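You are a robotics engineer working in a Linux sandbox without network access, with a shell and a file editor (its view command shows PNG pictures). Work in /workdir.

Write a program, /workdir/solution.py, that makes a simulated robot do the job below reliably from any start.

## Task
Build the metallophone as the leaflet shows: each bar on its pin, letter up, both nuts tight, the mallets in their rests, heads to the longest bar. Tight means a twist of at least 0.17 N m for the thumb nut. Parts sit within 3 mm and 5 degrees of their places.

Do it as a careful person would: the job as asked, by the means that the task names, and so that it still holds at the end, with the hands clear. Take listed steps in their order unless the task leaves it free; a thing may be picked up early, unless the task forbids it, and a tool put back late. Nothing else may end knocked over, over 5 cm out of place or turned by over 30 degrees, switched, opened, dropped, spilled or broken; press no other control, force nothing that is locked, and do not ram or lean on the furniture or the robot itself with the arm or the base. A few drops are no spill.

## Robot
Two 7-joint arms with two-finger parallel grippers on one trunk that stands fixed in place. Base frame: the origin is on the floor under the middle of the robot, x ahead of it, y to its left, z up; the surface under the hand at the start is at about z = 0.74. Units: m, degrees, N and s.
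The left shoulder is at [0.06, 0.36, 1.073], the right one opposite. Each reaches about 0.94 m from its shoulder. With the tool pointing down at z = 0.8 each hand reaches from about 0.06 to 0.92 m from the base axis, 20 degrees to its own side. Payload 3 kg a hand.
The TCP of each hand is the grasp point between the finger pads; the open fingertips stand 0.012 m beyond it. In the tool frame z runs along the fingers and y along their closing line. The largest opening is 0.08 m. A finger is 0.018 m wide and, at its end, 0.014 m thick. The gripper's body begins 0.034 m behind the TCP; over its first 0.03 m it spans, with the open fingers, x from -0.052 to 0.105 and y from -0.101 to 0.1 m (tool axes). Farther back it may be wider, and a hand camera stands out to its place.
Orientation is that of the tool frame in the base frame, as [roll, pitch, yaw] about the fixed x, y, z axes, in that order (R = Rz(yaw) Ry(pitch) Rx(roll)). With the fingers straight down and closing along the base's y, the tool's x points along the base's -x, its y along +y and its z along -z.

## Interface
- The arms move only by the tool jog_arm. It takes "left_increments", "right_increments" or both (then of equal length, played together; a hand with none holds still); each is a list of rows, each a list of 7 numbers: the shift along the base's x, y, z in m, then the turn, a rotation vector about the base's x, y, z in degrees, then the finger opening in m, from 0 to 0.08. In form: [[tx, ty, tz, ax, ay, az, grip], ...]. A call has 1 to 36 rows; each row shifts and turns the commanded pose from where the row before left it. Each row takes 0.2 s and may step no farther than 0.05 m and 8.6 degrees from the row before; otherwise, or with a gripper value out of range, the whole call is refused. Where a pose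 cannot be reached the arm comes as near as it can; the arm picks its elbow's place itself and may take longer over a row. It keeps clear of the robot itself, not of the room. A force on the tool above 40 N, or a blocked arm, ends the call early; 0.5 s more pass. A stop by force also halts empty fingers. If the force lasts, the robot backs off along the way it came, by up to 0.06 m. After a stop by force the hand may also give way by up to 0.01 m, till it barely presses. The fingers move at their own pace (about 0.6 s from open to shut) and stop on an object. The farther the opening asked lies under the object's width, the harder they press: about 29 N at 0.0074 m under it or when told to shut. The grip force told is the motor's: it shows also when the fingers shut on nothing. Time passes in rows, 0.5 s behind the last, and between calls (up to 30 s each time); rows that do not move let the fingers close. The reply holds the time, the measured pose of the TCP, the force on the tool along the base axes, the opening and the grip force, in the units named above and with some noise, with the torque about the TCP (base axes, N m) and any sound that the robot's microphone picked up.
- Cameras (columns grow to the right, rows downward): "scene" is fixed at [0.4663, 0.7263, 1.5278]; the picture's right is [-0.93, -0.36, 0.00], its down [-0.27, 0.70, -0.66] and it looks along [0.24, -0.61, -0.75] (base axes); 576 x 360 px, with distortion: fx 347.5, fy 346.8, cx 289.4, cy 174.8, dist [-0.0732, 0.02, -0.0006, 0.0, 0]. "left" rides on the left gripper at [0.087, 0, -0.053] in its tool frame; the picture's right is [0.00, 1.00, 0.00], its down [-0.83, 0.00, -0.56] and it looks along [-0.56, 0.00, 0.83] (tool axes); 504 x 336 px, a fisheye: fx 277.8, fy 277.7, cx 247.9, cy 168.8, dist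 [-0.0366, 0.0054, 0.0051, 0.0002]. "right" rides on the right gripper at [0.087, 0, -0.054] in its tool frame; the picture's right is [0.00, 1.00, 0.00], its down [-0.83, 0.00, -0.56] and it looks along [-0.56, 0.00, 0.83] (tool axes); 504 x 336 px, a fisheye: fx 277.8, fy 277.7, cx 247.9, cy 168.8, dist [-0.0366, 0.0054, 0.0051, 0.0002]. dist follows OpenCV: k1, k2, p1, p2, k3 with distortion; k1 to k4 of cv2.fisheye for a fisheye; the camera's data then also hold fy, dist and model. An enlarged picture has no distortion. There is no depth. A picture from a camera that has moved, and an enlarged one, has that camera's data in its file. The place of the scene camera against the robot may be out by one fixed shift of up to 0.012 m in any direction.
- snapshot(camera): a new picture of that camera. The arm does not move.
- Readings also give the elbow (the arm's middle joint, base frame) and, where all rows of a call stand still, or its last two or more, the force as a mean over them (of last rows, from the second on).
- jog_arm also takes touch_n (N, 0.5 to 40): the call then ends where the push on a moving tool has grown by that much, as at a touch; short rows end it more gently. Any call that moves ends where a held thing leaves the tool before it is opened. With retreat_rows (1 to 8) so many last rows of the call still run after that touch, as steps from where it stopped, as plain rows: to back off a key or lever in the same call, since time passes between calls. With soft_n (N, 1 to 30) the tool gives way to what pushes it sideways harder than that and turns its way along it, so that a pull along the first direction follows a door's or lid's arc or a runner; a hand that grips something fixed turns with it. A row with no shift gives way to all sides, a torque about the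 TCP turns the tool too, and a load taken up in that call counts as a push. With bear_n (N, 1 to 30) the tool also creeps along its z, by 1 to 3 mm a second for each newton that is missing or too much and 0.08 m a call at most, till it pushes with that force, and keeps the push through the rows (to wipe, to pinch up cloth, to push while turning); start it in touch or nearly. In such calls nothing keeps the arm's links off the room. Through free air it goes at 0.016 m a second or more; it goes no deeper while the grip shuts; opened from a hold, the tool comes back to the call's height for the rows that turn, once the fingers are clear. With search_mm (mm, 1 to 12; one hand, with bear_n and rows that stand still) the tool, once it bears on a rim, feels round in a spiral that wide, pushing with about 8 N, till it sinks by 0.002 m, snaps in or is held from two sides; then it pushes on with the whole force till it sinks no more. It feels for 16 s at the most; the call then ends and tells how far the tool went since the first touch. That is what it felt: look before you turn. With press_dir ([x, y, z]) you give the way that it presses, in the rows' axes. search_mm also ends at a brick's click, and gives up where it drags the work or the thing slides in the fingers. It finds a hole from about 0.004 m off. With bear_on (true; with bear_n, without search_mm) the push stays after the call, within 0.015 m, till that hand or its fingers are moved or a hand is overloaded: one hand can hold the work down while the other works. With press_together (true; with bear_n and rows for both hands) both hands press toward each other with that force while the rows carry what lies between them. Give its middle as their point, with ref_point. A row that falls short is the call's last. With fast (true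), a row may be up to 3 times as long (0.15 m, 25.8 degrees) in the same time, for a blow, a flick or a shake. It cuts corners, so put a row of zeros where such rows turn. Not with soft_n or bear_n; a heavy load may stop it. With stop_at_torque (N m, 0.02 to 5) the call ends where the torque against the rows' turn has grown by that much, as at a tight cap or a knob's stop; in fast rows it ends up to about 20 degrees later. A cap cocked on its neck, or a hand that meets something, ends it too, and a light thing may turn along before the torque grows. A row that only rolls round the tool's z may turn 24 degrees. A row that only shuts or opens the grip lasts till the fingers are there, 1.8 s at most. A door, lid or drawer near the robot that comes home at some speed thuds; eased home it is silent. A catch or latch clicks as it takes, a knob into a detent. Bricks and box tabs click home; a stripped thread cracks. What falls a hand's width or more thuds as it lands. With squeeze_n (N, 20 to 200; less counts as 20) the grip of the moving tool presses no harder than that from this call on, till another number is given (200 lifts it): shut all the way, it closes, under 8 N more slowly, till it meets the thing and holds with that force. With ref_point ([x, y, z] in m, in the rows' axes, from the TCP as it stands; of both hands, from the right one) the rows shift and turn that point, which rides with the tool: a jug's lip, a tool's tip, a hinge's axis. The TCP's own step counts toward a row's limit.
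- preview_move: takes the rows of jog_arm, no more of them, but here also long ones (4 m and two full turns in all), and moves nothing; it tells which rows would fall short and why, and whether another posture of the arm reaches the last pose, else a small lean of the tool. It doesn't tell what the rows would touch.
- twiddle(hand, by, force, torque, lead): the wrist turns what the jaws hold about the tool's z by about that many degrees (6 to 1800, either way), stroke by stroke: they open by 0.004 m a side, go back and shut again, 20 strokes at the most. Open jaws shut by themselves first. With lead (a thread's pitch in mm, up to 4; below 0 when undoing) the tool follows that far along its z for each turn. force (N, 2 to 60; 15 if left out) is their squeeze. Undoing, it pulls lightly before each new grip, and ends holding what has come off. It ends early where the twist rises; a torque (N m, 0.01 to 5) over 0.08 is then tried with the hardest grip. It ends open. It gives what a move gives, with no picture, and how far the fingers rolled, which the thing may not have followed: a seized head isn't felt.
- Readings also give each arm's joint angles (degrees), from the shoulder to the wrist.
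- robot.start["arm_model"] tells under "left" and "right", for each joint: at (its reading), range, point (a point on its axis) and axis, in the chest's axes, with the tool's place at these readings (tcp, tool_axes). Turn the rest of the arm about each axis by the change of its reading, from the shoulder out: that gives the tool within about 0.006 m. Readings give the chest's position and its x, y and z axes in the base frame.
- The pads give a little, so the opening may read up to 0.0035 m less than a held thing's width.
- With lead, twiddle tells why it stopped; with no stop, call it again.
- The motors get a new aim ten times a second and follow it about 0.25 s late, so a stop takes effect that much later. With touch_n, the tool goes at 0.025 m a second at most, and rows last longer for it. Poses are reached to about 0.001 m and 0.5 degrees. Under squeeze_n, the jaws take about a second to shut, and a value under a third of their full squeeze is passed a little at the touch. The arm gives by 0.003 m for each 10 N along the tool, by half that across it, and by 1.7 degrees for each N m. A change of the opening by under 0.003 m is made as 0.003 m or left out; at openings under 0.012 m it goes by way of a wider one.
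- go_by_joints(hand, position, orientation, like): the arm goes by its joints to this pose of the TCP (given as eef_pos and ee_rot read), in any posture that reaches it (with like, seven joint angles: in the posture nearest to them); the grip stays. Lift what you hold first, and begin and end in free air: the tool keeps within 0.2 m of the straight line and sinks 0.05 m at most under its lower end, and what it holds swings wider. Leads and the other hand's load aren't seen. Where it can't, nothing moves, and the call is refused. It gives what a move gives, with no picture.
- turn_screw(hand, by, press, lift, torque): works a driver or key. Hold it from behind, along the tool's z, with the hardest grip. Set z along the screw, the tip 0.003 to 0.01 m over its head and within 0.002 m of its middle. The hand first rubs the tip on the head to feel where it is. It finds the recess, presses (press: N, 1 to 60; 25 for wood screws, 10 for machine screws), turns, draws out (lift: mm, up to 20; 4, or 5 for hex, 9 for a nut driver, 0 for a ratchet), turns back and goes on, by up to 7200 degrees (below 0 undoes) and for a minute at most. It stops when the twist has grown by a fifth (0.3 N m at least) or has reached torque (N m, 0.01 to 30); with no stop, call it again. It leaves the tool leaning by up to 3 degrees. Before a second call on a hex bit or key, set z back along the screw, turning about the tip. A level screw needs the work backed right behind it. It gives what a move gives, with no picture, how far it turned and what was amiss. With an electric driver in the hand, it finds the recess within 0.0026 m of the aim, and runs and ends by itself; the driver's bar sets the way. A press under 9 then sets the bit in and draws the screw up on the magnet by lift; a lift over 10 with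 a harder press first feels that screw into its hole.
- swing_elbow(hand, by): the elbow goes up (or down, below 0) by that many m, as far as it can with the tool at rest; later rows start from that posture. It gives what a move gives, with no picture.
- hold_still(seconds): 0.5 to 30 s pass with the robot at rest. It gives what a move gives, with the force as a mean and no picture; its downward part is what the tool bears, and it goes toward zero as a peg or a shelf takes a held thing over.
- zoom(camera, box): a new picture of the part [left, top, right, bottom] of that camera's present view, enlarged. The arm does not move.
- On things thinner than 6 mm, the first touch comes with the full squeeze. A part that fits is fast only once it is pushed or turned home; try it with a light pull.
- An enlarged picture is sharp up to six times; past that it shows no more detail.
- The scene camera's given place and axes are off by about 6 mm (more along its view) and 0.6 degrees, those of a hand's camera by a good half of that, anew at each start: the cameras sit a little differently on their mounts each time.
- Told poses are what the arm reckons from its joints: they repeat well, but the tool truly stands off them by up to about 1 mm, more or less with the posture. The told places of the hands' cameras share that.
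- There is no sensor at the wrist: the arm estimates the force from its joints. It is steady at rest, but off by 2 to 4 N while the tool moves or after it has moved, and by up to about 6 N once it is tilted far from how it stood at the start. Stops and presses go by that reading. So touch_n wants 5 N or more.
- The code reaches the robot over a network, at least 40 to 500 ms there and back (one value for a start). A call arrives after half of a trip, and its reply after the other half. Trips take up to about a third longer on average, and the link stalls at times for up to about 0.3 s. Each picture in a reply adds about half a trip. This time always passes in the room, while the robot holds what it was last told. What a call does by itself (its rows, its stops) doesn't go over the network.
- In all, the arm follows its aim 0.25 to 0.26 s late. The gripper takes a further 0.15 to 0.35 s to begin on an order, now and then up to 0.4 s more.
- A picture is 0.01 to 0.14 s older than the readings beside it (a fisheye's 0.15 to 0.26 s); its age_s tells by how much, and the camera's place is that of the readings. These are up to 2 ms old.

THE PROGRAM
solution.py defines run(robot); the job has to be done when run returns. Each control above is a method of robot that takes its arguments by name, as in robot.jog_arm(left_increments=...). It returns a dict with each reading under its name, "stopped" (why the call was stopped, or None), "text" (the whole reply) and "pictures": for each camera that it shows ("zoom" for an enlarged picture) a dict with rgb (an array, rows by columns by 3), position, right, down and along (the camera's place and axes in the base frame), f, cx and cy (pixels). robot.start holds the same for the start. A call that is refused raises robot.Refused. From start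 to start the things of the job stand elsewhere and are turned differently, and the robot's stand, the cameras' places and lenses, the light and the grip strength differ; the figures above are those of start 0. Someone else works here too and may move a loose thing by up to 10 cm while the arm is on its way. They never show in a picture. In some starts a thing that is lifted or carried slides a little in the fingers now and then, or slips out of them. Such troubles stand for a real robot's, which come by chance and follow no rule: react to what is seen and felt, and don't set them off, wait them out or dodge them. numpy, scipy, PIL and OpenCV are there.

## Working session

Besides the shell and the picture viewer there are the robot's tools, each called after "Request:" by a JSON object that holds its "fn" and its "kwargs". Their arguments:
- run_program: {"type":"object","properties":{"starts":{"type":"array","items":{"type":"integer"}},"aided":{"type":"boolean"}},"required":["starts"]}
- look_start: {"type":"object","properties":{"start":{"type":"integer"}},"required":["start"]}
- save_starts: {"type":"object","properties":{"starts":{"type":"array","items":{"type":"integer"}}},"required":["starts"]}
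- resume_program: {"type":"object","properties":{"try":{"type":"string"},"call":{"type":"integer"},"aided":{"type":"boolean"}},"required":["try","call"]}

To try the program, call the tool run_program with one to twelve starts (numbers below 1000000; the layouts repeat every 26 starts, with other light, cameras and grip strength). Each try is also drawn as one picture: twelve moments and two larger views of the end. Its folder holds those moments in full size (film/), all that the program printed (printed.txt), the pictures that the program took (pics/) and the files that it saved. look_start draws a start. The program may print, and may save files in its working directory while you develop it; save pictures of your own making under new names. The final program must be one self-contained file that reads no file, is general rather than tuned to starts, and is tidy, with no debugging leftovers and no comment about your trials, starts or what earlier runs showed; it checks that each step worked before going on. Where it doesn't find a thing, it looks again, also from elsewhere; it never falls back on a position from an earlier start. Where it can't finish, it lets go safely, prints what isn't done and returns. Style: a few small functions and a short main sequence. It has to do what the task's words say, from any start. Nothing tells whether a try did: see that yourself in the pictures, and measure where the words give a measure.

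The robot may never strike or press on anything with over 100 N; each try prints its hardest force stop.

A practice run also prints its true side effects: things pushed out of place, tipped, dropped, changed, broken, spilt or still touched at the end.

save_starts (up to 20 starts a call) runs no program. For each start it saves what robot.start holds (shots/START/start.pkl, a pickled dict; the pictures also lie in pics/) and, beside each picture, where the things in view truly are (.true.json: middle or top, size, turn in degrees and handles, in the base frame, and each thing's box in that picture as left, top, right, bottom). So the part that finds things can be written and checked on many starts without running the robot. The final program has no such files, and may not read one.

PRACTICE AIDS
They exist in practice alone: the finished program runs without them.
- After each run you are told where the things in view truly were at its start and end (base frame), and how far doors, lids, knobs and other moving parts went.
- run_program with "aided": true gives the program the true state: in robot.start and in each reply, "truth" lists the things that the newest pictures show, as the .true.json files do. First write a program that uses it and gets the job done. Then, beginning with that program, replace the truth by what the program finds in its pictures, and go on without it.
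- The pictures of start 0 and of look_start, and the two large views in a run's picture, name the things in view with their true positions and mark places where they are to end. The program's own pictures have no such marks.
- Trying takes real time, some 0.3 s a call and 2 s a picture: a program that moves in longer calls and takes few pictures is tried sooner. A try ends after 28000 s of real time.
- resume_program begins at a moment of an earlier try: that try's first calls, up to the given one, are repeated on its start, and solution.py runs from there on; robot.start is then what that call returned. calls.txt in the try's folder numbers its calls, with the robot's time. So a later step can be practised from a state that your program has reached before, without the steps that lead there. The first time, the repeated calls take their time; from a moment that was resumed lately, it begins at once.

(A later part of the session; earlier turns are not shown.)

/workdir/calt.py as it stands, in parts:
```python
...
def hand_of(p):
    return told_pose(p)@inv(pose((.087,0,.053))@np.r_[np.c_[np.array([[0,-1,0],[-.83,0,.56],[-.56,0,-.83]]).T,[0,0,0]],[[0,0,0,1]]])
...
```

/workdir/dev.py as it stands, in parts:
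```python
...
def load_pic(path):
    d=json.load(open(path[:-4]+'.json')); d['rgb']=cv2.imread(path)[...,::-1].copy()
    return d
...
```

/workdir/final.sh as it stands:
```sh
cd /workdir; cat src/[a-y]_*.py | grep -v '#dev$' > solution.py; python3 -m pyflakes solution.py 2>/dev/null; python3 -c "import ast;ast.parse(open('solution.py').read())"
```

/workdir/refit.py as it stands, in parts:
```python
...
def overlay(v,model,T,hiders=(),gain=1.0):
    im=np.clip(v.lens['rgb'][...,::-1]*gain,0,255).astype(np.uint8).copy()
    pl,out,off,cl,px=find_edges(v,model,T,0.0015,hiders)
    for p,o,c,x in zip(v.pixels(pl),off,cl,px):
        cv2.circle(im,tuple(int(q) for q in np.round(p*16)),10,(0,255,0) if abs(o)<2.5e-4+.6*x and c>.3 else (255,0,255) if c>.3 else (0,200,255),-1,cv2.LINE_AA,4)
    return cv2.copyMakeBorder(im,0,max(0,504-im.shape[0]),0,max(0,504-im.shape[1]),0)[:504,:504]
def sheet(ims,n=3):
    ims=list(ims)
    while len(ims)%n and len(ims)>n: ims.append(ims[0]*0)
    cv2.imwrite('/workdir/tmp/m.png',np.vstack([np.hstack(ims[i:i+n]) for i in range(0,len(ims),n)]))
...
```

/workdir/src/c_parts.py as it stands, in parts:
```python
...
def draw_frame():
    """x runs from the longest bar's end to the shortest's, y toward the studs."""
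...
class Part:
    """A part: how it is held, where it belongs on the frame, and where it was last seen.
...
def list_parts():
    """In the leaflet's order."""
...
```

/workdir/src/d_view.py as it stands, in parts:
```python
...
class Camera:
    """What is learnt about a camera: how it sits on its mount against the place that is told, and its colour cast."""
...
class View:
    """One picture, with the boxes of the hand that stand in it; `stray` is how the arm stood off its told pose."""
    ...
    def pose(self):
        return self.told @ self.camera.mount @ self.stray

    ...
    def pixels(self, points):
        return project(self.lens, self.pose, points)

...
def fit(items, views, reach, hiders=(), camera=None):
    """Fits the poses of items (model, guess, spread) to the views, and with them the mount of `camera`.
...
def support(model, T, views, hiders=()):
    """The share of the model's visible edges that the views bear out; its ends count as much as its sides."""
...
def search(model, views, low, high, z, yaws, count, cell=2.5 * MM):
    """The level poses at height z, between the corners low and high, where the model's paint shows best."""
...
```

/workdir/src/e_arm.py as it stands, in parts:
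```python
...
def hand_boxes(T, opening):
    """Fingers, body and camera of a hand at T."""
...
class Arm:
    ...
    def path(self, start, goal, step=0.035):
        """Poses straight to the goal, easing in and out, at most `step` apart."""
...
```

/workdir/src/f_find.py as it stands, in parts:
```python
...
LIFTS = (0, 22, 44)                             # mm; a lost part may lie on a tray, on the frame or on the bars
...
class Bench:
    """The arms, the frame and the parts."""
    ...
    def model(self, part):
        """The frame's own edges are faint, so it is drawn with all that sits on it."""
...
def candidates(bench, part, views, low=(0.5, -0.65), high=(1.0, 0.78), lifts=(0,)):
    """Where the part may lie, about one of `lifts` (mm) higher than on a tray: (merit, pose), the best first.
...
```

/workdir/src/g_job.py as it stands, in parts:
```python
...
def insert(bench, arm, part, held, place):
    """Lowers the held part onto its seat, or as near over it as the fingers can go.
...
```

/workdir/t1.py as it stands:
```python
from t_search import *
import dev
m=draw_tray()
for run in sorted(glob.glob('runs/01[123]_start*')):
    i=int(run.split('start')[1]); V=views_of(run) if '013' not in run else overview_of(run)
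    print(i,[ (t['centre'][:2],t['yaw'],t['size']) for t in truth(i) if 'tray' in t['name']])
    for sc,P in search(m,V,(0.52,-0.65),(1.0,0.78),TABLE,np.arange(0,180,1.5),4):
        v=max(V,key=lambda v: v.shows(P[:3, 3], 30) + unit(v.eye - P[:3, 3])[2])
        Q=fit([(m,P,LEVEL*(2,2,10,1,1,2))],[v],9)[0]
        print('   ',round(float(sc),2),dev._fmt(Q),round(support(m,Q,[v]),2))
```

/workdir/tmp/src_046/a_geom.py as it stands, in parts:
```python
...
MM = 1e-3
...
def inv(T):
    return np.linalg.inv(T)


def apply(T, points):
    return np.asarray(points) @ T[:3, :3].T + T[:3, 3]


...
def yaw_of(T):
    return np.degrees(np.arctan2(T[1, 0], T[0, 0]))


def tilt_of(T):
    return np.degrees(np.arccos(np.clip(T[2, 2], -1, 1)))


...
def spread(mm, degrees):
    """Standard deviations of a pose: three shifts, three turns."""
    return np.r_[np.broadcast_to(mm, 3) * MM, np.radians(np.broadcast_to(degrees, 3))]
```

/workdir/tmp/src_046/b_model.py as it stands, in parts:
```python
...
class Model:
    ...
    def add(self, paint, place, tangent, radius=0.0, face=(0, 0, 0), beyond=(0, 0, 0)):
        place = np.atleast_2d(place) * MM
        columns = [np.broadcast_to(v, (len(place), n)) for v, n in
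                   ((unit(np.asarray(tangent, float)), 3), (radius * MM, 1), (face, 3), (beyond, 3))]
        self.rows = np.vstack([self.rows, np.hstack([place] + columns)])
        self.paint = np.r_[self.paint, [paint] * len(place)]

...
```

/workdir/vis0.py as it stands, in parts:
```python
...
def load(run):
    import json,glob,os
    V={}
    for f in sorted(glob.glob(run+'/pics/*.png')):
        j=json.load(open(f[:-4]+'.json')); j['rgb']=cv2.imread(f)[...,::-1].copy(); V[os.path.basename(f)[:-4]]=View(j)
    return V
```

Request:
{"fn": "run_program", "kwargs": {"starts": [16], "aided": true}}

```text
start 16: the program ran to its end; ended at 106 s after 54 calls; force stops 0; side effects: none; picture: runs/050_start16/film.png
truly, at the start (base frame, m): metallophone frame middle [0.743, 0.086, 0.784], turned 180.0 degrees; pin rail middle [0.765, 0.488, 0.77], turned 0.0 degrees; keeper strip middle [0.764, -0.22, 0.759], turned 1.0 degrees; red tone bar middle [0.854, -0.108, 0.757], turned -89.0 degrees; orange tone bar middle [0.673, 0.435, 0.757], turned -90.0 degrees; yellow tone bar middle [0.858, 0.377, 0.757], turned -90.0 degrees; green tone bar middle [0.67, -0.169, 0.757], turned -89.0 degrees; teal tone bar middle [0.858, 0.435, 0.757], turned -90.0 degrees; blue tone bar middle [0.669, -0.111, 0.757], turned -89.0 degrees; purple tone bar middle [0.673, 0.377, 0.757], turned -90.0 degrees; white tone bar middle [0.855, -0.166, 0.757], turned -89.0 degrees; mallet middle [0.765, 0.533, 0.758], turned 180.0 degrees; mallet middle [0.765, -0.266, 0.758], turned -179.0 degrees; thumb nut middle [0.574, 0.528, 0.753], turned 180.0 degrees; thumb nut middle [0.583, -0.118, 0.752], turned 52.0 degrees; keeper tray middle [0.763, -0.185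, 0.749], turned -89.0 degrees
truly, at the end (base frame, m): metallophone frame middle [0.739, 0.072, 0.784], turned 175.0 degrees; pin rail middle [0.723, 0.337, 0.77], turned 1.0 degrees; keeper strip middle [0.764, -0.22, 0.759], turned 1.0 degrees; red tone bar middle [0.854, -0.108, 0.757], turned -89.0 degrees; orange tone bar middle [0.627, 0.315, 0.757], turned -90.0 degrees; yellow tone bar middle [0.801, 0.228, 0.757], turned -103.0 degrees; teal tone bar middle [0.81, 0.28, 0.757], turned -101.0 degrees; purple tone bar middle [0.614, 0.263, 0.757], turned -103.0 degrees; white tone bar middle [0.855, -0.166, 0.757], turned -89.0 degrees; mallet middle [0.738, 0.396, 0.758], turned 169.0 degrees; mallet middle [0.765, -0.266, 0.758], turned -179.0 degrees; thumb nut middle [0.549, 0.429, 0.754], turned 169.0 degrees; pin rail tray middle [0.722, 0.319, 0.749], turned -101.0 degrees; keeper tray middle [0.763, -0.185, 0.749], turned -89.0 degrees
```

```bash
cd /workdir && sh final.sh; cat $(ls -d runs/*_start16 | tail -1)/log.txt | cut -c1-260
```

```text
4 t8 over  nut [0.574, 0.528, 0.753] yaw 180.0 tilt 0; tray [0.765, 0.453, 0.749] yaw -90.0 tilt 0 0.04 (1.9 1.9 -0.7) (-0.2 0.19 -0.1) R (-0.3 0.9 -1.3)
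7 t12 gripped  nut [0.574, 0.528, 0.753] yaw 180.0 tilt 0; tray [0.765, 0.453, 0.749] yaw -90.0 tilt 0 0.0244 (1.4 2 1.1) (-0.23 0.11 0) R (-0.4 0.6 -1.3)
9 t19 dragged  nut [0.574, 0.411, 0.753] yaw -166.0 tilt 0; tray [0.778, 0.385, 0.749] yaw -76.0 tilt 0 0.0235 (2.2 2.1 1.8) (-0.4 0.28 -0.02) R (-0.5 0.6 -1.4)
10 t20 stretch 0.7778363994428504 (np.float64(270.0), np.float64(3.9956027468345496))
11 t24 TEXT jog_arm right hand out of reach, approached as far as the arm can: row 15 (row 15: the arm is stretched; short by 0.019 m and 5.0 degrees)
12 t33 TEXT jog_arm right hand out of reach, approached as far as the arm can: row 32 (row 32: the arm would meet the other arm; short by 0.003 m and 0.0 degrees)
12 t33 R at [577.3 185.4 874.3|-0.1 -16.5 -104.8]
13 t33 touched  nut [0.574, 0.411, 0.753] yaw -166.0 tilt 0; tray [0.778, 0.385, 0.749] yaw -76.0 tilt 0 0.0235 (2.2 2.1 1.8) (-0.4 0.28 -0.02) R (-0.5 0.6 -1.4)
15 t35 pinned  nut [0.574, 0.411, 0.753] yaw -166.0 tilt 0; tray [0.778, 0.385, 0.749] yaw -76.0 tilt 0 0.0235 (2.2 2.1 1.8) (-0.4 0.28 -0.02) R (-0.5 0.6 -1.4)
17 t36   yaw 6  nut [0.574, 0.41, 0.754] yaw -165.0 tilt 0; tray [0.777, 0.385, 0.749] yaw -76.0 tilt 0 0.0239 (2.5 3 0) (-0.39 0.34 -0.15) R (-0.4 0 -0.5)
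19 t38   yaw -6  nut [0.574, 0.411, 0.754] yaw -166.0 tilt 0; tray [0.778, 0.385, 0.749] yaw -76.0 tilt 0 0.0228 (1.3 1.2 -2.6) (-0.16 0.21 -0.11) R (0.2 0 -0.6)
22 t40 lift test  nut [0.574, 0.41, 0.762] yaw -165.0 tilt 0; tray [0.777, 0.385, 0.753] yaw -75.0 tilt 1 0.0235 (3.3 0.1 -3.4) (-0.04 0.43 -0.2) R (0.1 0 -0.6)
25 t44   yaw 12  nut [0.574, 0.408, 0.754] yaw -165.0 tilt 0; tray [0.778, 0.386, 0.749] yaw -75.0 tilt 0 0.0244 (0.7 0.9 -4.1) (-0.04 0.05 -0.3) R (0.2 0 -0.7)
27 t45   yaw -12  nut [0.574, 0.41, 0.754] yaw -167.0 tilt 0; tray [0.777, 0.38, 0.749] yaw -77.0 tilt 0 0.0228 (1.6 2 -2.8) (-0.21 0.07 0.11) R (-0.2 -0.3 -0.9)
30 t48 lift test  nut [0.574, 0.408, 0.761] yaw -162.0 tilt 0; tray [0.778, 0.394, 0.752] yaw -72.0 tilt 1 0.023 (-0.1 1.1 -3.9) (-0.12 -0.06 -0.17) R (0.2 -0.4 -1.3)
33 t52   yaw 20  nut [0.574, 0.408, 0.754] yaw -162.0 tilt 0; tray [0.779, 0.394, 0.749] yaw -72.0 tilt 0 0.0244 (1.8 0.2 -1.1) (-0.01 0.25 -0.2) R (0.2 -0.4 -1.5)
35 t54   yaw -20  nut [0.574, 0.409, 0.754] yaw -163.0 tilt 0; tray [0.779, 0.394, 0.749] yaw -73.0 tilt 0 0.0239 (-0.1 2.2 0.4) (-0.35 -0.21 0.14) R (0.2 -0.4 -1.4)
38 t58 lift test  nut [0.573, 0.408, 0.76] yaw -162.0 tilt 0; tray [0.778, 0.395, 0.752] yaw -72.0 tilt 1 0.023 (-1.9 0.2 -4.2) (-0.04 -0.12 -0.44) R (0.1 -0.5 -1.7)
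41 t61   yaw 30  nut [0.574, 0.407, 0.754] yaw -162.0 tilt 0; tray [0.779, 0.396, 0.749] yaw -72.0 tilt 0 0.0237 (0.4 3.3 2.5) (-0.17 0.05 -0.02) R (0 -0.4 -1.5)
43 t64   yaw -30  nut [0.574, 0.408, 0.754] yaw -162.0 tilt 0; tray [0.779, 0.396, 0.749] yaw -72.0 tilt 0 0.0246 (1.6 1.3 0.9) (-0.18 0.14 0.26) R (0.4 -0.2 -1.4)
46 t68 lift test  nut [0.574, 0.408, 0.76] yaw -160.0 tilt 0; tray [0.779, 0.4, 0.752] yaw -71.0 tilt 1 0.023 (2 -0.2 -2.9) (0.01 0.21 -0.23) R (0.4 -0.3 -1.6)
49 t71 open  nut [0.574, 0.408, 0.754] yaw -161.0 tilt 0; tray [0.779, 0.401, 0.749] yaw -71.0 tilt 0 0.032 (1.6 2.6 0.4) (-0.28 0.21 -0.12) R (0.3 0 -1.4)
50 t103 STOP twiddle the grip shut on nothing
50 t103 TEXT twiddle fingers rolled: 0.0 / strokes: 0
51 t103 twiddled  nut [0.549, 0.429, 0.754] yaw 169.0 tilt 0; tray [0.722, 0.319, 0.749] yaw -101.0 tilt 0 0.0 (0 0.6 -0.4) (0 -0.06 -0.07) R (0.7 -1 -1.2)
54 t106 lift test  nut [0.549, 0.429, 0.754] yaw 169.0 tilt 0; tray [0.722, 0.319, 0.749] yaw -101.0 tilt 0 0.0 (2.2 0.9 0.4) (-0.16 0.2 -0.19) R (0.7 -1 -1.2)
```

```bash
cd /workdir && cat tmp/t1.py refit.py tmp/ex_stress.py seg.py wide.py; python3 seg.py 046_start6 "FAILED red" 30 | cut -c1-200
```

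```text
import sys; sys.path.insert(0,'/workdir')
from refit import *
from dev import _fmt
import time
np.set_printoptions(legacy='1.25')
ims=[]
for run,k in (('046_start6',19),('046_start6',40),('046_start24',120),('046_start3',127)):
    d=load_fit(run,k); p=d['part']; V=d['views']; G=d['guess']
    t=[t for t in d['truth'] if p.kind in t['name'] and 'tray' not in t['name'] and (p.kind!='bar' or p.name.split()[0] in t['name'])][0]
    print(run,k,t['centre'],t['tilt'],t['yaw'],_fmt(G)); R=[]; t0=time.time()
    mid=p.model.boxes[0][0]
    for pitch,roll in product((0,-25,25) if p.kind=='bar' else (0,),(0,-35,35)):
        g=pose((G@mid)[:3,3],yaw_of(G),pitch,roll)@inv(mid)
        T=fit([(p.model,g,spread(15,15))],V,14,d['hiders'])[0]; R.append((support(p.model,T,V,d['hiders']),pitch,roll,T))
    R.sort(key=lambda r:-r[0])
    for s,a,b,T in R[:3]: print('   ',round(s,2),a,b,_fmt(T@mid),round(tilt_of(T)))
    print(round(time.time()-t0,1)); ims+=[overlay(v,p.model,R[0][3],d['hiders'],1.2) for v in V[-2:]]
sheet(ims,4)
from dev import *
import dev
def load_fit(run,k):
    d=pickle.load(open(sorted(glob.glob(f'/workdir/runs/{run}_*')+glob.glob(f'/workdir/runs/{run}'))[0]+'/fit%03d.pkl'%k,'rb')); V=[]
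    for lens,mount,cast,hand in d['views']:
        c=Camera(); c.mount,c.cast=mount,cast
        V.append(View({**lens,'rgb':cv2.imdecode(lens['rgb'],1)},c,hand))
    d['views']=V; d['part']=[p for p in list_parts()+[Part('frame',draw_frame(),14,(22,),(0,))] if p.name==d['name']][0]
    return d
def overlay(v,model,T,hiders=(),gain=1.0):
    im=np.clip(v.lens['rgb'][...,::-1]*gain,0,255).astype(np.uint8).copy()
    pl,out,off,cl,px=find_edges(v,model,T,0.0015,hiders)
    for p,o,c,x in zip(v.pixels(pl),off,cl,px):
        cv2.circle(im,tuple(int(q) for q in np.round(p*16)),10,(0,255,0) if abs(o)<2.5e-4+.6*x and c>.3 else (255,0,255) if c>.3 else (0,200,255),-1,cv2.LINE_AA,4)
    return cv2.copyMakeBorder(im,0,max(0,504-im.shape[0]),0,max(0,504-im.shape[1]),0)[:504,:504]
def sheet(ims,n=3):
    ims=list(ims)
    while len(ims)%n and len(ims)>n: ims.append(ims[0]*0)
    cv2.imwrite('/workdir/tmp/m.png',np.vstack([np.hstack(ims[i:i+n]) for i in range(0,len(ims),n)]))
if __name__=='__main__':
    d=load_fit(sys.argv[1],int(sys.argv[2])); print([round(support(d['part'].model,d['T'],[v],d['hiders']),2) for v in d['views']])
    sheet(overlay(v,d['part'].model,d['T'],d['hiders'],1.3) for v in d['views'][-6:])
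_carry, _i2, _run2, _S = carry, install, run, dict(done=set())
def carry(arm, part, goal):
    rng = _S["rng"]
    if id(part) not in _S["done"]:
        _S["done"].add(id(part))
        if rng.random() < dict(bar=0.45).get(part.kind, 0.7):
            start = arm.aim; up = raised(start, TRAVEL - start[2, 3]); far = raised(goal, max(TRAVEL - goal[2, 3], 0))
            lift, across = arm.path(start, up), arm.path(up, far)
            path = lift + across + [far] * 5
            k = rng.integers(1, len(lift) + 2) if rng.random() < 0.5 else rng.integers(len(lift), len(lift) + len(across))
            arm.jog(path[:k]); arm.opening = part.width + 0.004; arm.jog(path[k:k + 3]); arm.grip(0)
            log("DROPPED", part.name, arm.at)
            raise Mishap("dev drop", part)
    _carry(arm, part, goal)
def tighten(bench, nut): pass
def install(bench, part):
    if id(part) in _S.setdefault("lost", set()): return
    try: _i2(bench, part)
    except Unfinished as e:
        log("FAILED", part.name, e); _S["lost"].add(id(part)); clear_hands(bench)
        if part.kind == "rail": raise
def fit_all(bench, parts):
    for p in parts: install(bench, p)
def run(robot):
    _S["rng"] = np.random.default_rng(int(abs(robot.start["left_eef_pos"][0] * 1e5 + robot.start["right_eef_pos"][1] * 1e7)))
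    _run2(robot)
import sys,re,glob
run,key=sys.argv[1],sys.argv[2]; n=int(sys.argv[3]) if len(sys.argv)>3 else 25; skip=int(sys.argv[4]) if len(sys.argv)>4 else 0
L=open(f'/workdir/runs/{run}/log.txt').read().split('\n')
end=[i for i,l in enumerate(L) if key in l][0]; start=max(i for i in range(end) if '=====' in L[i])
S=L[start:end+1]; d=[i for i,l in enumerate(S) if 'DROPPED' in l or 'left the tool' in l]
S=[l for l in S[(d[0] if d else 0):] if not re.search(r'fit#\d+ (frame|pin rail 0.[6-9])|letter| held |align|CHECKP|dev drop',l)]
for l in S[skip:skip+n]:
    l=re.sub(r' t\d+ +',' ',l); l=re.sub(r' d \([^)]*\)','',l); l=re.sub(r'\] \[[^|]*\]$',']',l); l=l.replace('the force on the tool changed by as much as was asked; the','touch').replace('jog_arm stopped in ','').replace('-0.0','0').replace('.0 ',' ')
    print(l[:130])
print('...',len(S))
from refit import *
ims=[]
for a in sys.argv[1:]:
    run,k=a.split(':'); d=load_fit(run,int(k)); v=[v for v in d['views'] if v.lens.get('model')=='fisheye'][-1]
    im=np.clip(v.lens['rgb'][...,::-1]*1.25,0,255).astype(np.uint8).copy()
    c=v.pixels(d['T'][:3,3]); x,y=int(np.clip(c[0]-168,0,504-336)),0
    im=np.ascontiguousarray(im[:,x:x+336]); cv2.circle(im,(int(c[0]-x),int(c[1])),3,(255,0,255),-1); cv2.putText(im,a[4:],(4,16),0,0.5,(255,255,255),1); ims.append(im)
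sheet(ims,4)
140 DROPPED red bar [783.7 -84 869.9|0 -12.1 -0.6]
145 round 1.02 [805.5 -124.5 769.0|6.3 4.3 -2.1] err (1.7 2.1 -0.1) tilt 23
145 round 0.98 [795.8 -123.6 764.8|6.5 14.4 -0.7] err (-7.5 3.1 -4.3) tilt 23
145 recognise red bar 1.02 [805.5 -124.5 769.0|6.3 4.3 -2.1] err (1.7 2.1 -0.1) tilt 23
148 fit#19 red bar 0.49 [803.1 -123.7 767.1|1.8 6.6 -7.9] err (-0.6 3.2 -1.9) tilt 23
153 round 0.57 [834.9 -136.2 740.5|-3.7 0.6 16.6] err (30.9 -9 -28.5) tilt 23
153 round 0.54 [770.7 -46.3 745.4|0 -0.8 96.6] err (-33.3 80.6 -23.6) tilt 23
171 round 0.72 [762.5 -130 776.5|-3.3 5.9 5.5] err (-41.2 -2.8 7.5) tilt 23
171 round 0.53 [834.5 -127.9 749.9|-4.3 -0.2 5.6] err (30.5 -0.7 -19.1) tilt 23
175 round 0.62 [775.1 7.4 745.8|-9 2 89.0] err (-29.4 134.5 -23.3) tilt 23
175 round 0.6 [759.2 -126.5 788.1|0.9 1.2 17.0] err (-44.7 0.4 19.1) tilt 23
193 round 0.67 [763.9 -132.5 775.9|-0.3 2.6 12.7] err (-39.9 -5.4 6.9) tilt 23
193 round 0.6 [749.4 -31.1 786.8|-1 -3.4 100.6] err (-54.6 95.7 17.8) tilt 23
197 round 0.66 [758.3 -127.6 786.9|-1.2 0.1 14.7] err (-45.7 -0.5 17.9) tilt 23
197 round 0.62 [759.7 -131.4 780.5|1.1 5 11.3] err (-44 -4.5 11.5) tilt 23
197 recognise red bar 0.72 [762.5 -130 776.5|-3.3 5.9 5.5] err (-41.2 -2.8 7.5) tilt 23
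200 fit#21 red bar 0.38 [758.5 -132.2 777.1|-2.2 7.6 7.6] err (-45.1 -5 8.1) tilt 23
204 round 0.66 [759.2 -127.1 787.5|-0.2 0.5 -162.0] err (-44.8 -0.1 18.5) tilt 23
204 round 0.65 [762.3 -128.4 779.8|3.6 3.2 5.4] err (-41.5 -1.5 10.8) tilt 23
222 round 0.64 [757.9 -126.8 792.3|0.8 0.3 13.2] err (-46.1 0.2 23.3) tilt 23
222 round 0.59 [764.9 -134.4 771.9|0.3 2 14.4] err (-39 -7.4 2.9) tilt 23
226 round 0.67 [763.9 -134.4 774.3|-0.9 4.6 12.2] err (-39.9 -7.3 5.3) tilt 23
226 round 0.61 [761.7 -132 783.4|1.7 0.6 13.4] err (-42.2 -5.1 14.4) tilt 23
244 round 0.61 [762.2 -131.3 786.0|-0.4 0.8 13.6] err (-41.8 -4.2 17) tilt 23
244 round 0.6 [752.7 7.6 782.1|0.8 -1.4 98.1] err (-51.2 134.6 13.1) tilt 23
248 round 0.73 [763.1 -130.2 776.0|-3.7 5.6 5.2] err (-40.7 -3 7) tilt 23
248 round 0.64 [775.7 7 747.5|-7.2 -0.7 -90.5] err (-27.9 134 -21.5) tilt 23
248 recognise red bar 0.73 [763.1 -130.2 776.0|-3.7 5.6 5.2] err (-40.7 -3 7) tilt 23
251 fit#23 red bar 0.37 [760.3 -129.3 772.3|-2.9 6.2 3.0] err (-43.3 -2.1 3.3) tilt 23
255 round 0.62 [761.7 -127.7 779.9|3 3.4 4.9] err (-42.1 -0.8 10.9) tilt 23
... 53
```

```bash
cd /workdir && ls runs/046_start6/pics | sed -n 1,30p | tr '\n' ' '; echo; grep -E "snapshot|zoom" runs/046_start6/calls.txt | head -14 | tr '\n' ';'; echo; grep -cE "snapshot|zoom" runs/046_start6/calls.txt; ls runs/046_start6/pics/*.png | wc -l; cat runs/046_start6/pics/$(ls runs/046_start6/pics | sed -n 21p); cat calt.py | head -40; grep -hE "round" runs/04[46]_*/log.txt | grep -oE "tilt [0-9]+" | sort | uniq -c | sort -k3 -n | tr '\n' ';'
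```

```text
000_left.json 000_left.png 000_right.json 000_right.png 000_scene.json 000_scene.png 005_left.json 005_left.png 007_left.json 007_left.png 010_left.json 010_left.png 015_right.json 015_right.png 018_right.json 018_right.png 024_left.json 024_left.png 025_zoom.json 025_zoom.png 030_left.json 030_left.png 031_zoom.json 031_zoom.png 036_left.json 036_left.png 037_zoom.json 037_zoom.png 042_left.json 042_left.png 
4 6.8 s snapshot;6 9.8 s snapshot;8 12.4 s snapshot;12 20.5 s snapshot;14 23.3 s snapshot;18 42.9 s snapshot;19 43.1 s zoom;23 49.6 s snapshot;24 49.8 s zoom;28 56.9 s snapshot;29 57.1 s zoom;33 63.2 s snapshot;34 63.4 s zoom;39 75.1 s snapshot;
604
607
{"position": [0.6752, 0.302, 0.9351], "right": [0.9965, 0.0833, -0.0007], "down": [0.0816, -0.9743, 0.21], "along": [0.0168, -0.2093, -0.9777], "f": 277.8, "cx": 247.9, "cy": 168.8, "fy": 277.7, "dist": [-0.0366, 0.0054, 0.0051, 0.0002], "model": "fisheye", "age_s": 0.181}from dev import *
from dev import _fmt
from refit import overlay, sheet
import types
def hand_of(p):
    return told_pose(p)@inv(pose((.087,0,.053))@np.r_[np.c_[np.array([[0,-1,0],[-.83,0,.56],[-.56,0,-.83]]).T,[0,0,0]],[[0,0,0,1]]])
def load_cal(run):
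    """overview views, per side: (camera, bars, views)"""
    cache=f'/workdir/tmp/cal_{os.path.basename(run)}.pkl'
    V=overview_of(run); cams=dict(left=V[0].camera,right=V[-1].camera)
    bars=list_parts()[1:9]
    if os.path.exists(cache):
        for b,T in zip(bars,pickle.load(open(cache,'rb'))): b.pose=T
    else:
        bench=types.SimpleNamespace(parts=bars,frame=None,model=lambda p:p.model)
        for b in bars: b.pose=candidates(bench,b,V)[0][1]
        pickle.dump([b.pose for b in bars],open(cache,'wb'))
    Z=sorted(glob.glob(run+'/pics/*_zoom.png'))[:8]; out={}
    for side,zs in (('left',Z[:4]),('right',Z[4:])):
        views=[]
        for z in zs:
            w=load_pic(f"{run}/pics/{int(os.path.basename(z)[:3])-1:03d}_{side}.png"); hb=hand_boxes(hand_of(w),.08)[:5]
            views+=[View(w,cams[side],hb),View(load_pic(z),cams[side],hb)]
        sh=np.array([.06,.36 if side=='left' else -.36,1.073])
        out[side]=cams[side],sorted(bars,key=lambda p:np.linalg.norm(p.pose[:3,3]-sh))[:4],views
    return out
def old(cam,bars,views):
    P=[b.pose for b in bars]
    for reach in (9,2):
        P=fit([(p.model,settled(T),spread(8,(0.2,0.2,3))) for p,T in zip(bars,P)],views,reach,camera=cam)
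    return P
def show(cam,bars,views,P):
    return f"{(gap(np.eye(4),cam.mount)/spread(1,1)).round(2)} z{P[0][2,3]*1000:.1f} {[round(support(bars[0].model,P[0],[v]),2) for v in views]} all {np.mean([support(b.model,T,views) for b,T in zip(bars,P)]):.2f}"
    116 tilt 0;     12 tilt 2;      2 tilt 4;      4 tilt 5;      6 tilt 7;     18 tilt 9;      4 tilt 10;      2 tilt 11;     12 tilt 12;     14 tilt 16;      2 tilt 21;     42 tilt 23;      6 tilt 24;      4 tilt 27;     18 tilt 32;     20 tilt 34;      6 tilt 36;      2 tilt 37;     30 tilt 44;      6 tilt 45;      4 tilt 63;     14 tilt 90;      2 tilt 99;      2 tilt 100;     14 tilt 113;      6 tilt 117;      2 tilt 136;     13 tilt 149;      6 tilt 152;      2 tilt 168;      6 tilt 172;    108 tilt 180;
```

```bash
cd /workdir && cat > lost.py <<'E'
from calt import *
import re, time
def cases():
    out=[]
    for run in sorted(glob.glob('/workdir/runs/04[0-6]_*')):
        if not os.path.exists(run+'/log.txt'): continue
        calls=[int(l.split()[0]) for l in open(run+'/calls.txt') if l.split()[-1] in('snapshot','zoom')]
        pics=sorted((f for f in glob.glob(run+'/pics/*.png') if '/000_' not in f),key=lambda f:int(os.path.basename(f).split('_')[0]))
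        if len(pics)!=len(calls): continue
        name=ck=None; seen=set()
        for l in open(run+'/log.txt'):
            n=int(l.split()[0]) if l[0].isdigit() else 0
            if '=====' in l: name=l.split('===== ')[1].strip()
            if 'CHECKPOINT' in l: ck=n
            m=re.search(r'round ([\d.]+) \[(.*?)\|(.*?)\] err \((.*?)\) tilt (\d+)',l)
            if m and name and n not in seen:
                seen.add(n); r,p,y=map(float,m[3].split()); T=pose(np.array(m[2].split(),float)/1000,y,p,r); kind=name.split()[-1]
                c=apply(T,(0,0,dict(bar=3,rail=16.5,strip=5,nut=6.5,mallet=0)[kind]*MM))-np.array(m[4].split(),float)/1000
                ps=[f for f,k in zip(pics,calls) if k<=n][-2:]
                out.append(dict(run=run,n=n,name=name,ck=ck,pics=ps,centre=c,tilt=int(m[5]),merit=float(m[1]),T=T))
    return out
def load_case(c):
    st=pickle.load(open(f"{c['run']}/ck{c['ck']}.pkl",'rb'))
    bench=Bench.__new__(Bench); bench.frame,bench.parts=Part("frame", draw_frame(), 14, (22, 29), (0,)),list_parts()
    for p,(p.pose,p.seated) in zip([bench.frame]+bench.parts,st['parts']): pass
    cams={}
    for a in st['arms']:
        cams[a['side']]=Camera(); vars(cams[a['side']]).update(a['cam'])
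    V=[]
    for f in c['pics']:
        p=load_pic(f); V.append(View(p,cams['left' if 'left' in f else 'right'],hand_boxes(hand_of(p),.08)[:5]))
    part=[p for p in bench.parts if p.name==c['name'] and not p.seated]
    return bench,(part or [p for p in bench.parts if p.name==c['name']])[0],V
def middle(part,T): return apply(T,(0,0,dict(bar=3,rail=16.5,strip=5,nut=6.5,mallet=0)[part.kind]*MM))
def firsts(C):
    out=[]
    for c in C:
        if not any(o['run']==c['run'] and o['name']==c['name'] and np.linalg.norm(o['centre']-c['centre'])<0.004 for o in out): out.append(c)
    return out
E
python3 - <<'E'
import sys; sys.path.insert(0,'/workdir')
from lost import *
C=firsts(cases()); print(len(C)); pickle.dump(C,open('/workdir/tmp/lost.pkl','wb'))
ims=[]
for i,c in enumerate(C):
    b,p,V=load_case(c); e=np.linalg.norm(middle(p,c['T'])-c['centre'])*1000
    if 15<c['tilt']<165 and p.kind not in('mallet',) or e>8:
        print(i,os.path.basename(c['run']),c['n'],c['name'],c['centre'].round(3),c['tilt'],c['merit'],round(e))
        if p.kind!='mallet':
            v=V[0]; im=np.clip(v.lens['rgb'][...,::-1]*1.25,0,255).astype(np.uint8); u=v.pixels(c['centre'])
            x,y=int(np.clip(u[0]-100,0,304)),int(np.clip(u[1]-100,0,136)); im=cv2.resize(im[y:y+200,x:x+200],(300,300),interpolation=cv2.INTER_CUBIC)
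            cv2.putText(im,f"{i} {c['name']} {c['tilt']}",(4,16),0,0.5,(255,255,255),1); ims.append(im)
sheet(ims,5)
E
```

```text
90
4 045_start50 700 mallet [0.589 0.021 0.768] 9 0.64 126
18 046_start14 320 yellow bar [0.817 0.235 0.777] 149 0.61 27
22 046_start2 90 pin rail [0.747 0.244 0.766] 90 0.44 126
25 046_start20 286 green bar [0.707 0.065 0.797] 12 0.87 14
34 046_start22 279 green bar [ 0.673 -0.125  0.754] 180 0.88 8
38 046_start22 658 thumb nut [0.767 0.275 0.751] 152 0.96 5
45 046_start24 463 white bar [ 0.732 -0.115  0.799] 44 0.92 10
62 046_start3 493 keeper strip [0.614 0.102 0.775] 36 0.81 16
63 046_start3 651 keeper strip [0.611 0.098 0.775] 34 0.88 7
64 046_start3 797 keeper strip [0.601 0.099 0.775] 34 1.03 4
69 046_start50 94 pin rail [0.773 0.343 0.766] 113 0.37 183
71 046_start6 145 red bar [ 0.804 -0.127  0.772] 23 1.02 3
72 046_start6 398 yellow bar [0.783 0.111 0.778] 32 0.77 11
75 046_start6 934 purple bar [ 0.723 -0.107  0.798] 24 0.9 2
82 046_start8 200 orange bar [0.663 0.28  0.743] 180 0.6 14
85 046_start8 770 white bar [ 0.765 -0.131  0.753] 16 1.11 5
```

View /workdir/tmp/m.png

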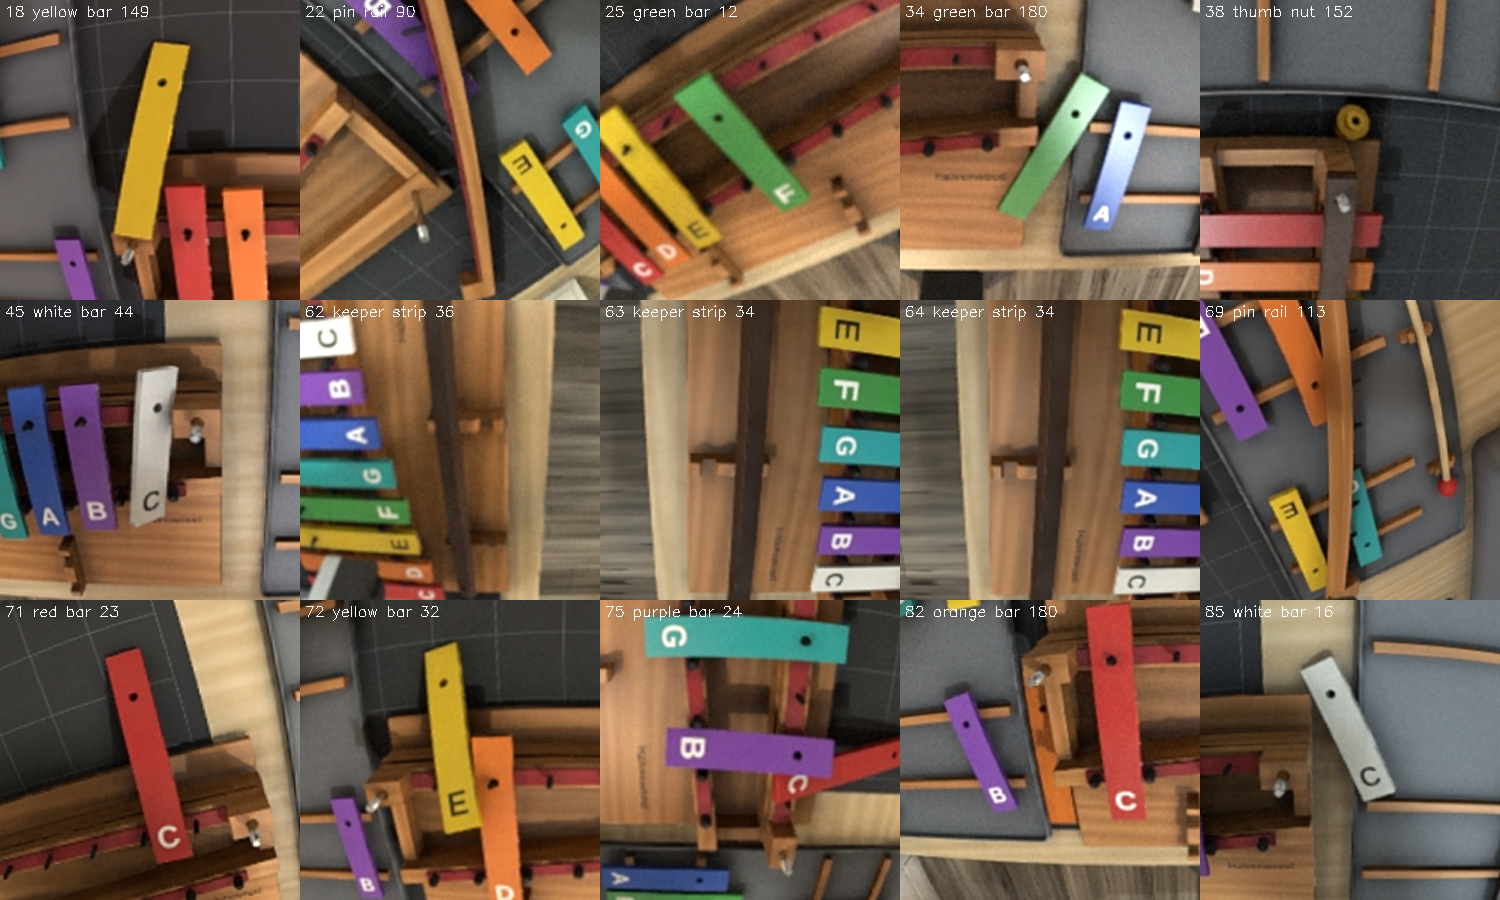

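```bash
cd /workdir && cat > tmp/t2.py <<'E'
import sys; sys.path.insert(0,'/workdir')
from lost import *
C=pickle.load(open('/workdir/tmp/lost.pkl','rb')); ims=[]
for i in (18,25,45,62,63,64,71,72,75,85,34):
    c=C[i]; b,p,V=load_case(c); t0=time.time()
    F=candidates(b,p,V,c['centre'][:2]-0.14,c['centre'][:2]+0.14,LIFTS); t1=time.time()
    mid=p.model.boxes[0][0]; R=[]
    for k,(m,G) in enumerate(F[:3]):
      for pitch,roll in ((0,0),(-25,0),(25,0),(0,-35),(0,35)):
        for dz in (0,15):
            g=pose((G@mid)[:3,3]+(0,0,dz*MM),yaw_of(G),pitch,roll)@inv(mid)
            T=fit([(p.model,g,spread(15,15))],V,14)[0]; R.append((support(p.model,T,V),k,pitch,roll,dz,T))
    R.sort(key=lambda r:-r[0])
    print(i,c['name'],c['tilt'],'level',round(F[0][0],2),round(support(p.model,F[0][1],V),2),round(t1-t0,1),round(time.time()-t1,1))
    for s,k,a,r,dz,T in R[:4]: print('     ',round(s,2),k,a,r,dz,((middle(p,T)-c['centre'])*1000).round(),round(tilt_of(T)))
    ims+=[overlay(V[0],p.model,R[0][-1],(),1.2)]
sheet(ims,4)
E
python3 - < tmp/t2.py
```

```text
18 yellow bar 149 level 0.71 0.52 1.7 4.0
      0.71 1 0 35 0 [-0. -0. -1.] 31
      0.71 0 0 35 0 [-0. -0. -1.] 32
      0.51 1 0 -35 15 [ 1. -1.  2.] 34
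      0.51 0 0 -35 0 [ 1. -1.  2.] 34
25 green bar 12 level 0.85 0.47 2.7 4.0
      0.61 1 0 35 15 [-1.  4. -8.] 30
      0.61 0 0 35 0 [ 1.  4. -7.] 32
      0.6 2 0 35 0 [ -4.   6. -13.] 29
      0.6 1 0 35 0 [ 1.  4. -7.] 32
45 white bar 44 level 0.92 0.56 2.5 3.9
      0.63 0 0 35 15 [-0. -0. -3.] 41
      0.63 1 0 35 15 [-0. -0. -3.] 41
      0.63 1 0 35 0 [-1. -0. -4.] 41
      0.62 0 0 35 0 [-1. -0. -3.] 41
62 keeper strip 36 level 0.82 0.42 5.2 5.9
      0.62 1 0 35 15 [ 1. -8. -1.] 37
      0.61 2 0 35 15 [ 1. 17. -1.] 37
      0.6 2 0 35 0 [ 1. 17. -2.] 37
      0.6 0 0 35 0 [ 1. 17. -2.] 37
63 keeper strip 34 level 0.87 0.48 5.1 8.5
      0.58 2 0 35 0 [-0. -1. -4.] 42
      0.57 1 0 35 0 [-1. -1. -5.] 41
      0.57 0 0 35 0 [-0. -1. -5.] 40
      0.49 1 0 0 15 [ 1. -6. -2.] 5
64 keeper strip 34 level 1.03 0.55 4.6 6.0
      0.67 1 0 35 0 [-0. -2. -4.] 39
      0.66 0 0 35 0 [-0. -1. -4.] 39
      0.66 2 0 35 0 [-0. -2. -4.] 39
      0.63 2 0 0 15 [ 1. -2. -4.] 5
71 red bar 23 level 1.01 0.53 2.2 3.9
      0.86 2 0 -35 15 [-2.  1.  0.] 25
      0.85 2 0 0 0 [-2.  1.  0.] 25
      0.85 0 0 0 0 [-2.  1.  0.] 25
      0.85 2 0 -35 0 [-2.  1.  0.] 25
72 yellow bar 32 level 0.84 0.45 2.0 3.7
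      0.68 2 25 0 15 [-0.  1. -0.] 32
      0.67 2 25 0 0 [-0.  1. -0.] 32
      0.67 0 25 0 0 [-0.  1. -1.] 32
      0.67 0 25 0 15 [-0.  1. -0.] 32
75 purple bar 24 level 0.9 0.47 2.0 3.2
      0.89 2 -25 0 0 [ 0. -0. -1.] 24
      0.88 1 -25 0 0 [ 0. -0. -1.] 24
      0.88 2 -25 0 15 [ 0. -0. -1.] 24
      0.88 0 -25 0 0 [ 0. -0. -1.] 24
85 white bar 16 level 1.11 0.65 1.1 3.2
      0.72 0 25 0 15 [-1.  2. -4.] 9
      0.71 0 -25 0 0 [ -1.   3. -10.] 5
      0.71 0 -25 0 15 [-0.  3. -7.] 5
      0.69 0 0 0 0 [ -1.   3. -11.] 8
34 green bar 180 level 0.88 0.73 0.8 3.8
      0.9 1 25 0 0 [ -5.  -2. -11.] 17
      0.89 0 25 0 0 [ -5.  -2. -11.] 17
      0.87 0 0 -35 15 [ -5.  -3. -12.] 20
      0.87 1 0 -35 15 [ -5.  -3. -11.] 20
```

```bash
cd /workdir && grep -E "^(27[0-9]|28[0-9]|29[0-9]) " runs/046_start22/log.txt | grep -v frame | cut -c1-170 | head -12; grep -E "^(28[0-9]|29[0-9]|30[0-9]) " runs/046_start20/log.txt | grep -v frame | cut -c1-170 | head -14
```

```text
271 t542 gripped 0.0242 [-2.7 0.3 -11.7|-0.1 11.7 -0.0] (0.1 -0.3 -0.2 0 -0.1 0) (2 -2.5 -0.4)
274 t548 DROPPED green bar [697.5 -20.6 869.9|-0.0 -11.9 0.2]
274 t548 MISHAP green bar dev drop
279 t555   round 0.88 [669.6 -127.5 743.7|-9.2 1.9 -25.9] err (-3.1 -2.2 -7.4) tilt 180
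279 t555   round 0.5 [622.1 -106.2 739.0|-5.8 -1.7 -24.8] err (-50.8 19.1 -12) tilt 180
297 t590   round 1.02 [672.4 -125.7 750.6|1.2 0.0 -25.8] err (-0.6 -0.8 -0.4) tilt 180
297 t590   round 0.79 [672.2 -125.9 751.1|1.0 0.2 -25.8] err (-0.8 -0.9 0.1) tilt 180
281 t549 DROPPED green bar [716.7 102.5 869.7|0.1 -11.8 0.2]
281 t549 MISHAP green bar dev drop
286 t557   round 0.87 [703.1 71.2 782.0|12.6 -7.6 2.7] err (-4.3 5.6 -12.1) tilt 12
286 t557   round 0.84 [708.9 69.6 786.8|10.9 -6.3 3.0] err (1.6 4 -7.3) tilt 12
304 t594   round 1.08 [706.6 64.3 795.2|-1.2 -11.1 0.4] err (-1 -0.6 1.1) tilt 12
304 t594   round 0.74 [746.9 58.4 755.4|-4.4 0.8 -1.1] err (39.9 -6.4 -38.6) tilt 12
308 t601   round 1.0 [705.6 64.2 795.8|-0.4 -11.7 0.4] err (-2 -0.8 1.7) tilt 12
308 t601   round 0.77 [681.4 64.5 785.6|-0.1 -5.3 0.2] err (-25.8 -0.5 -8.4) tilt 12
308 t601 recognise green bar 1.08 [706.6 64.3 795.2|-1.2 -11.1 0.4] err (-1 -0.6 1.1) tilt 12
```

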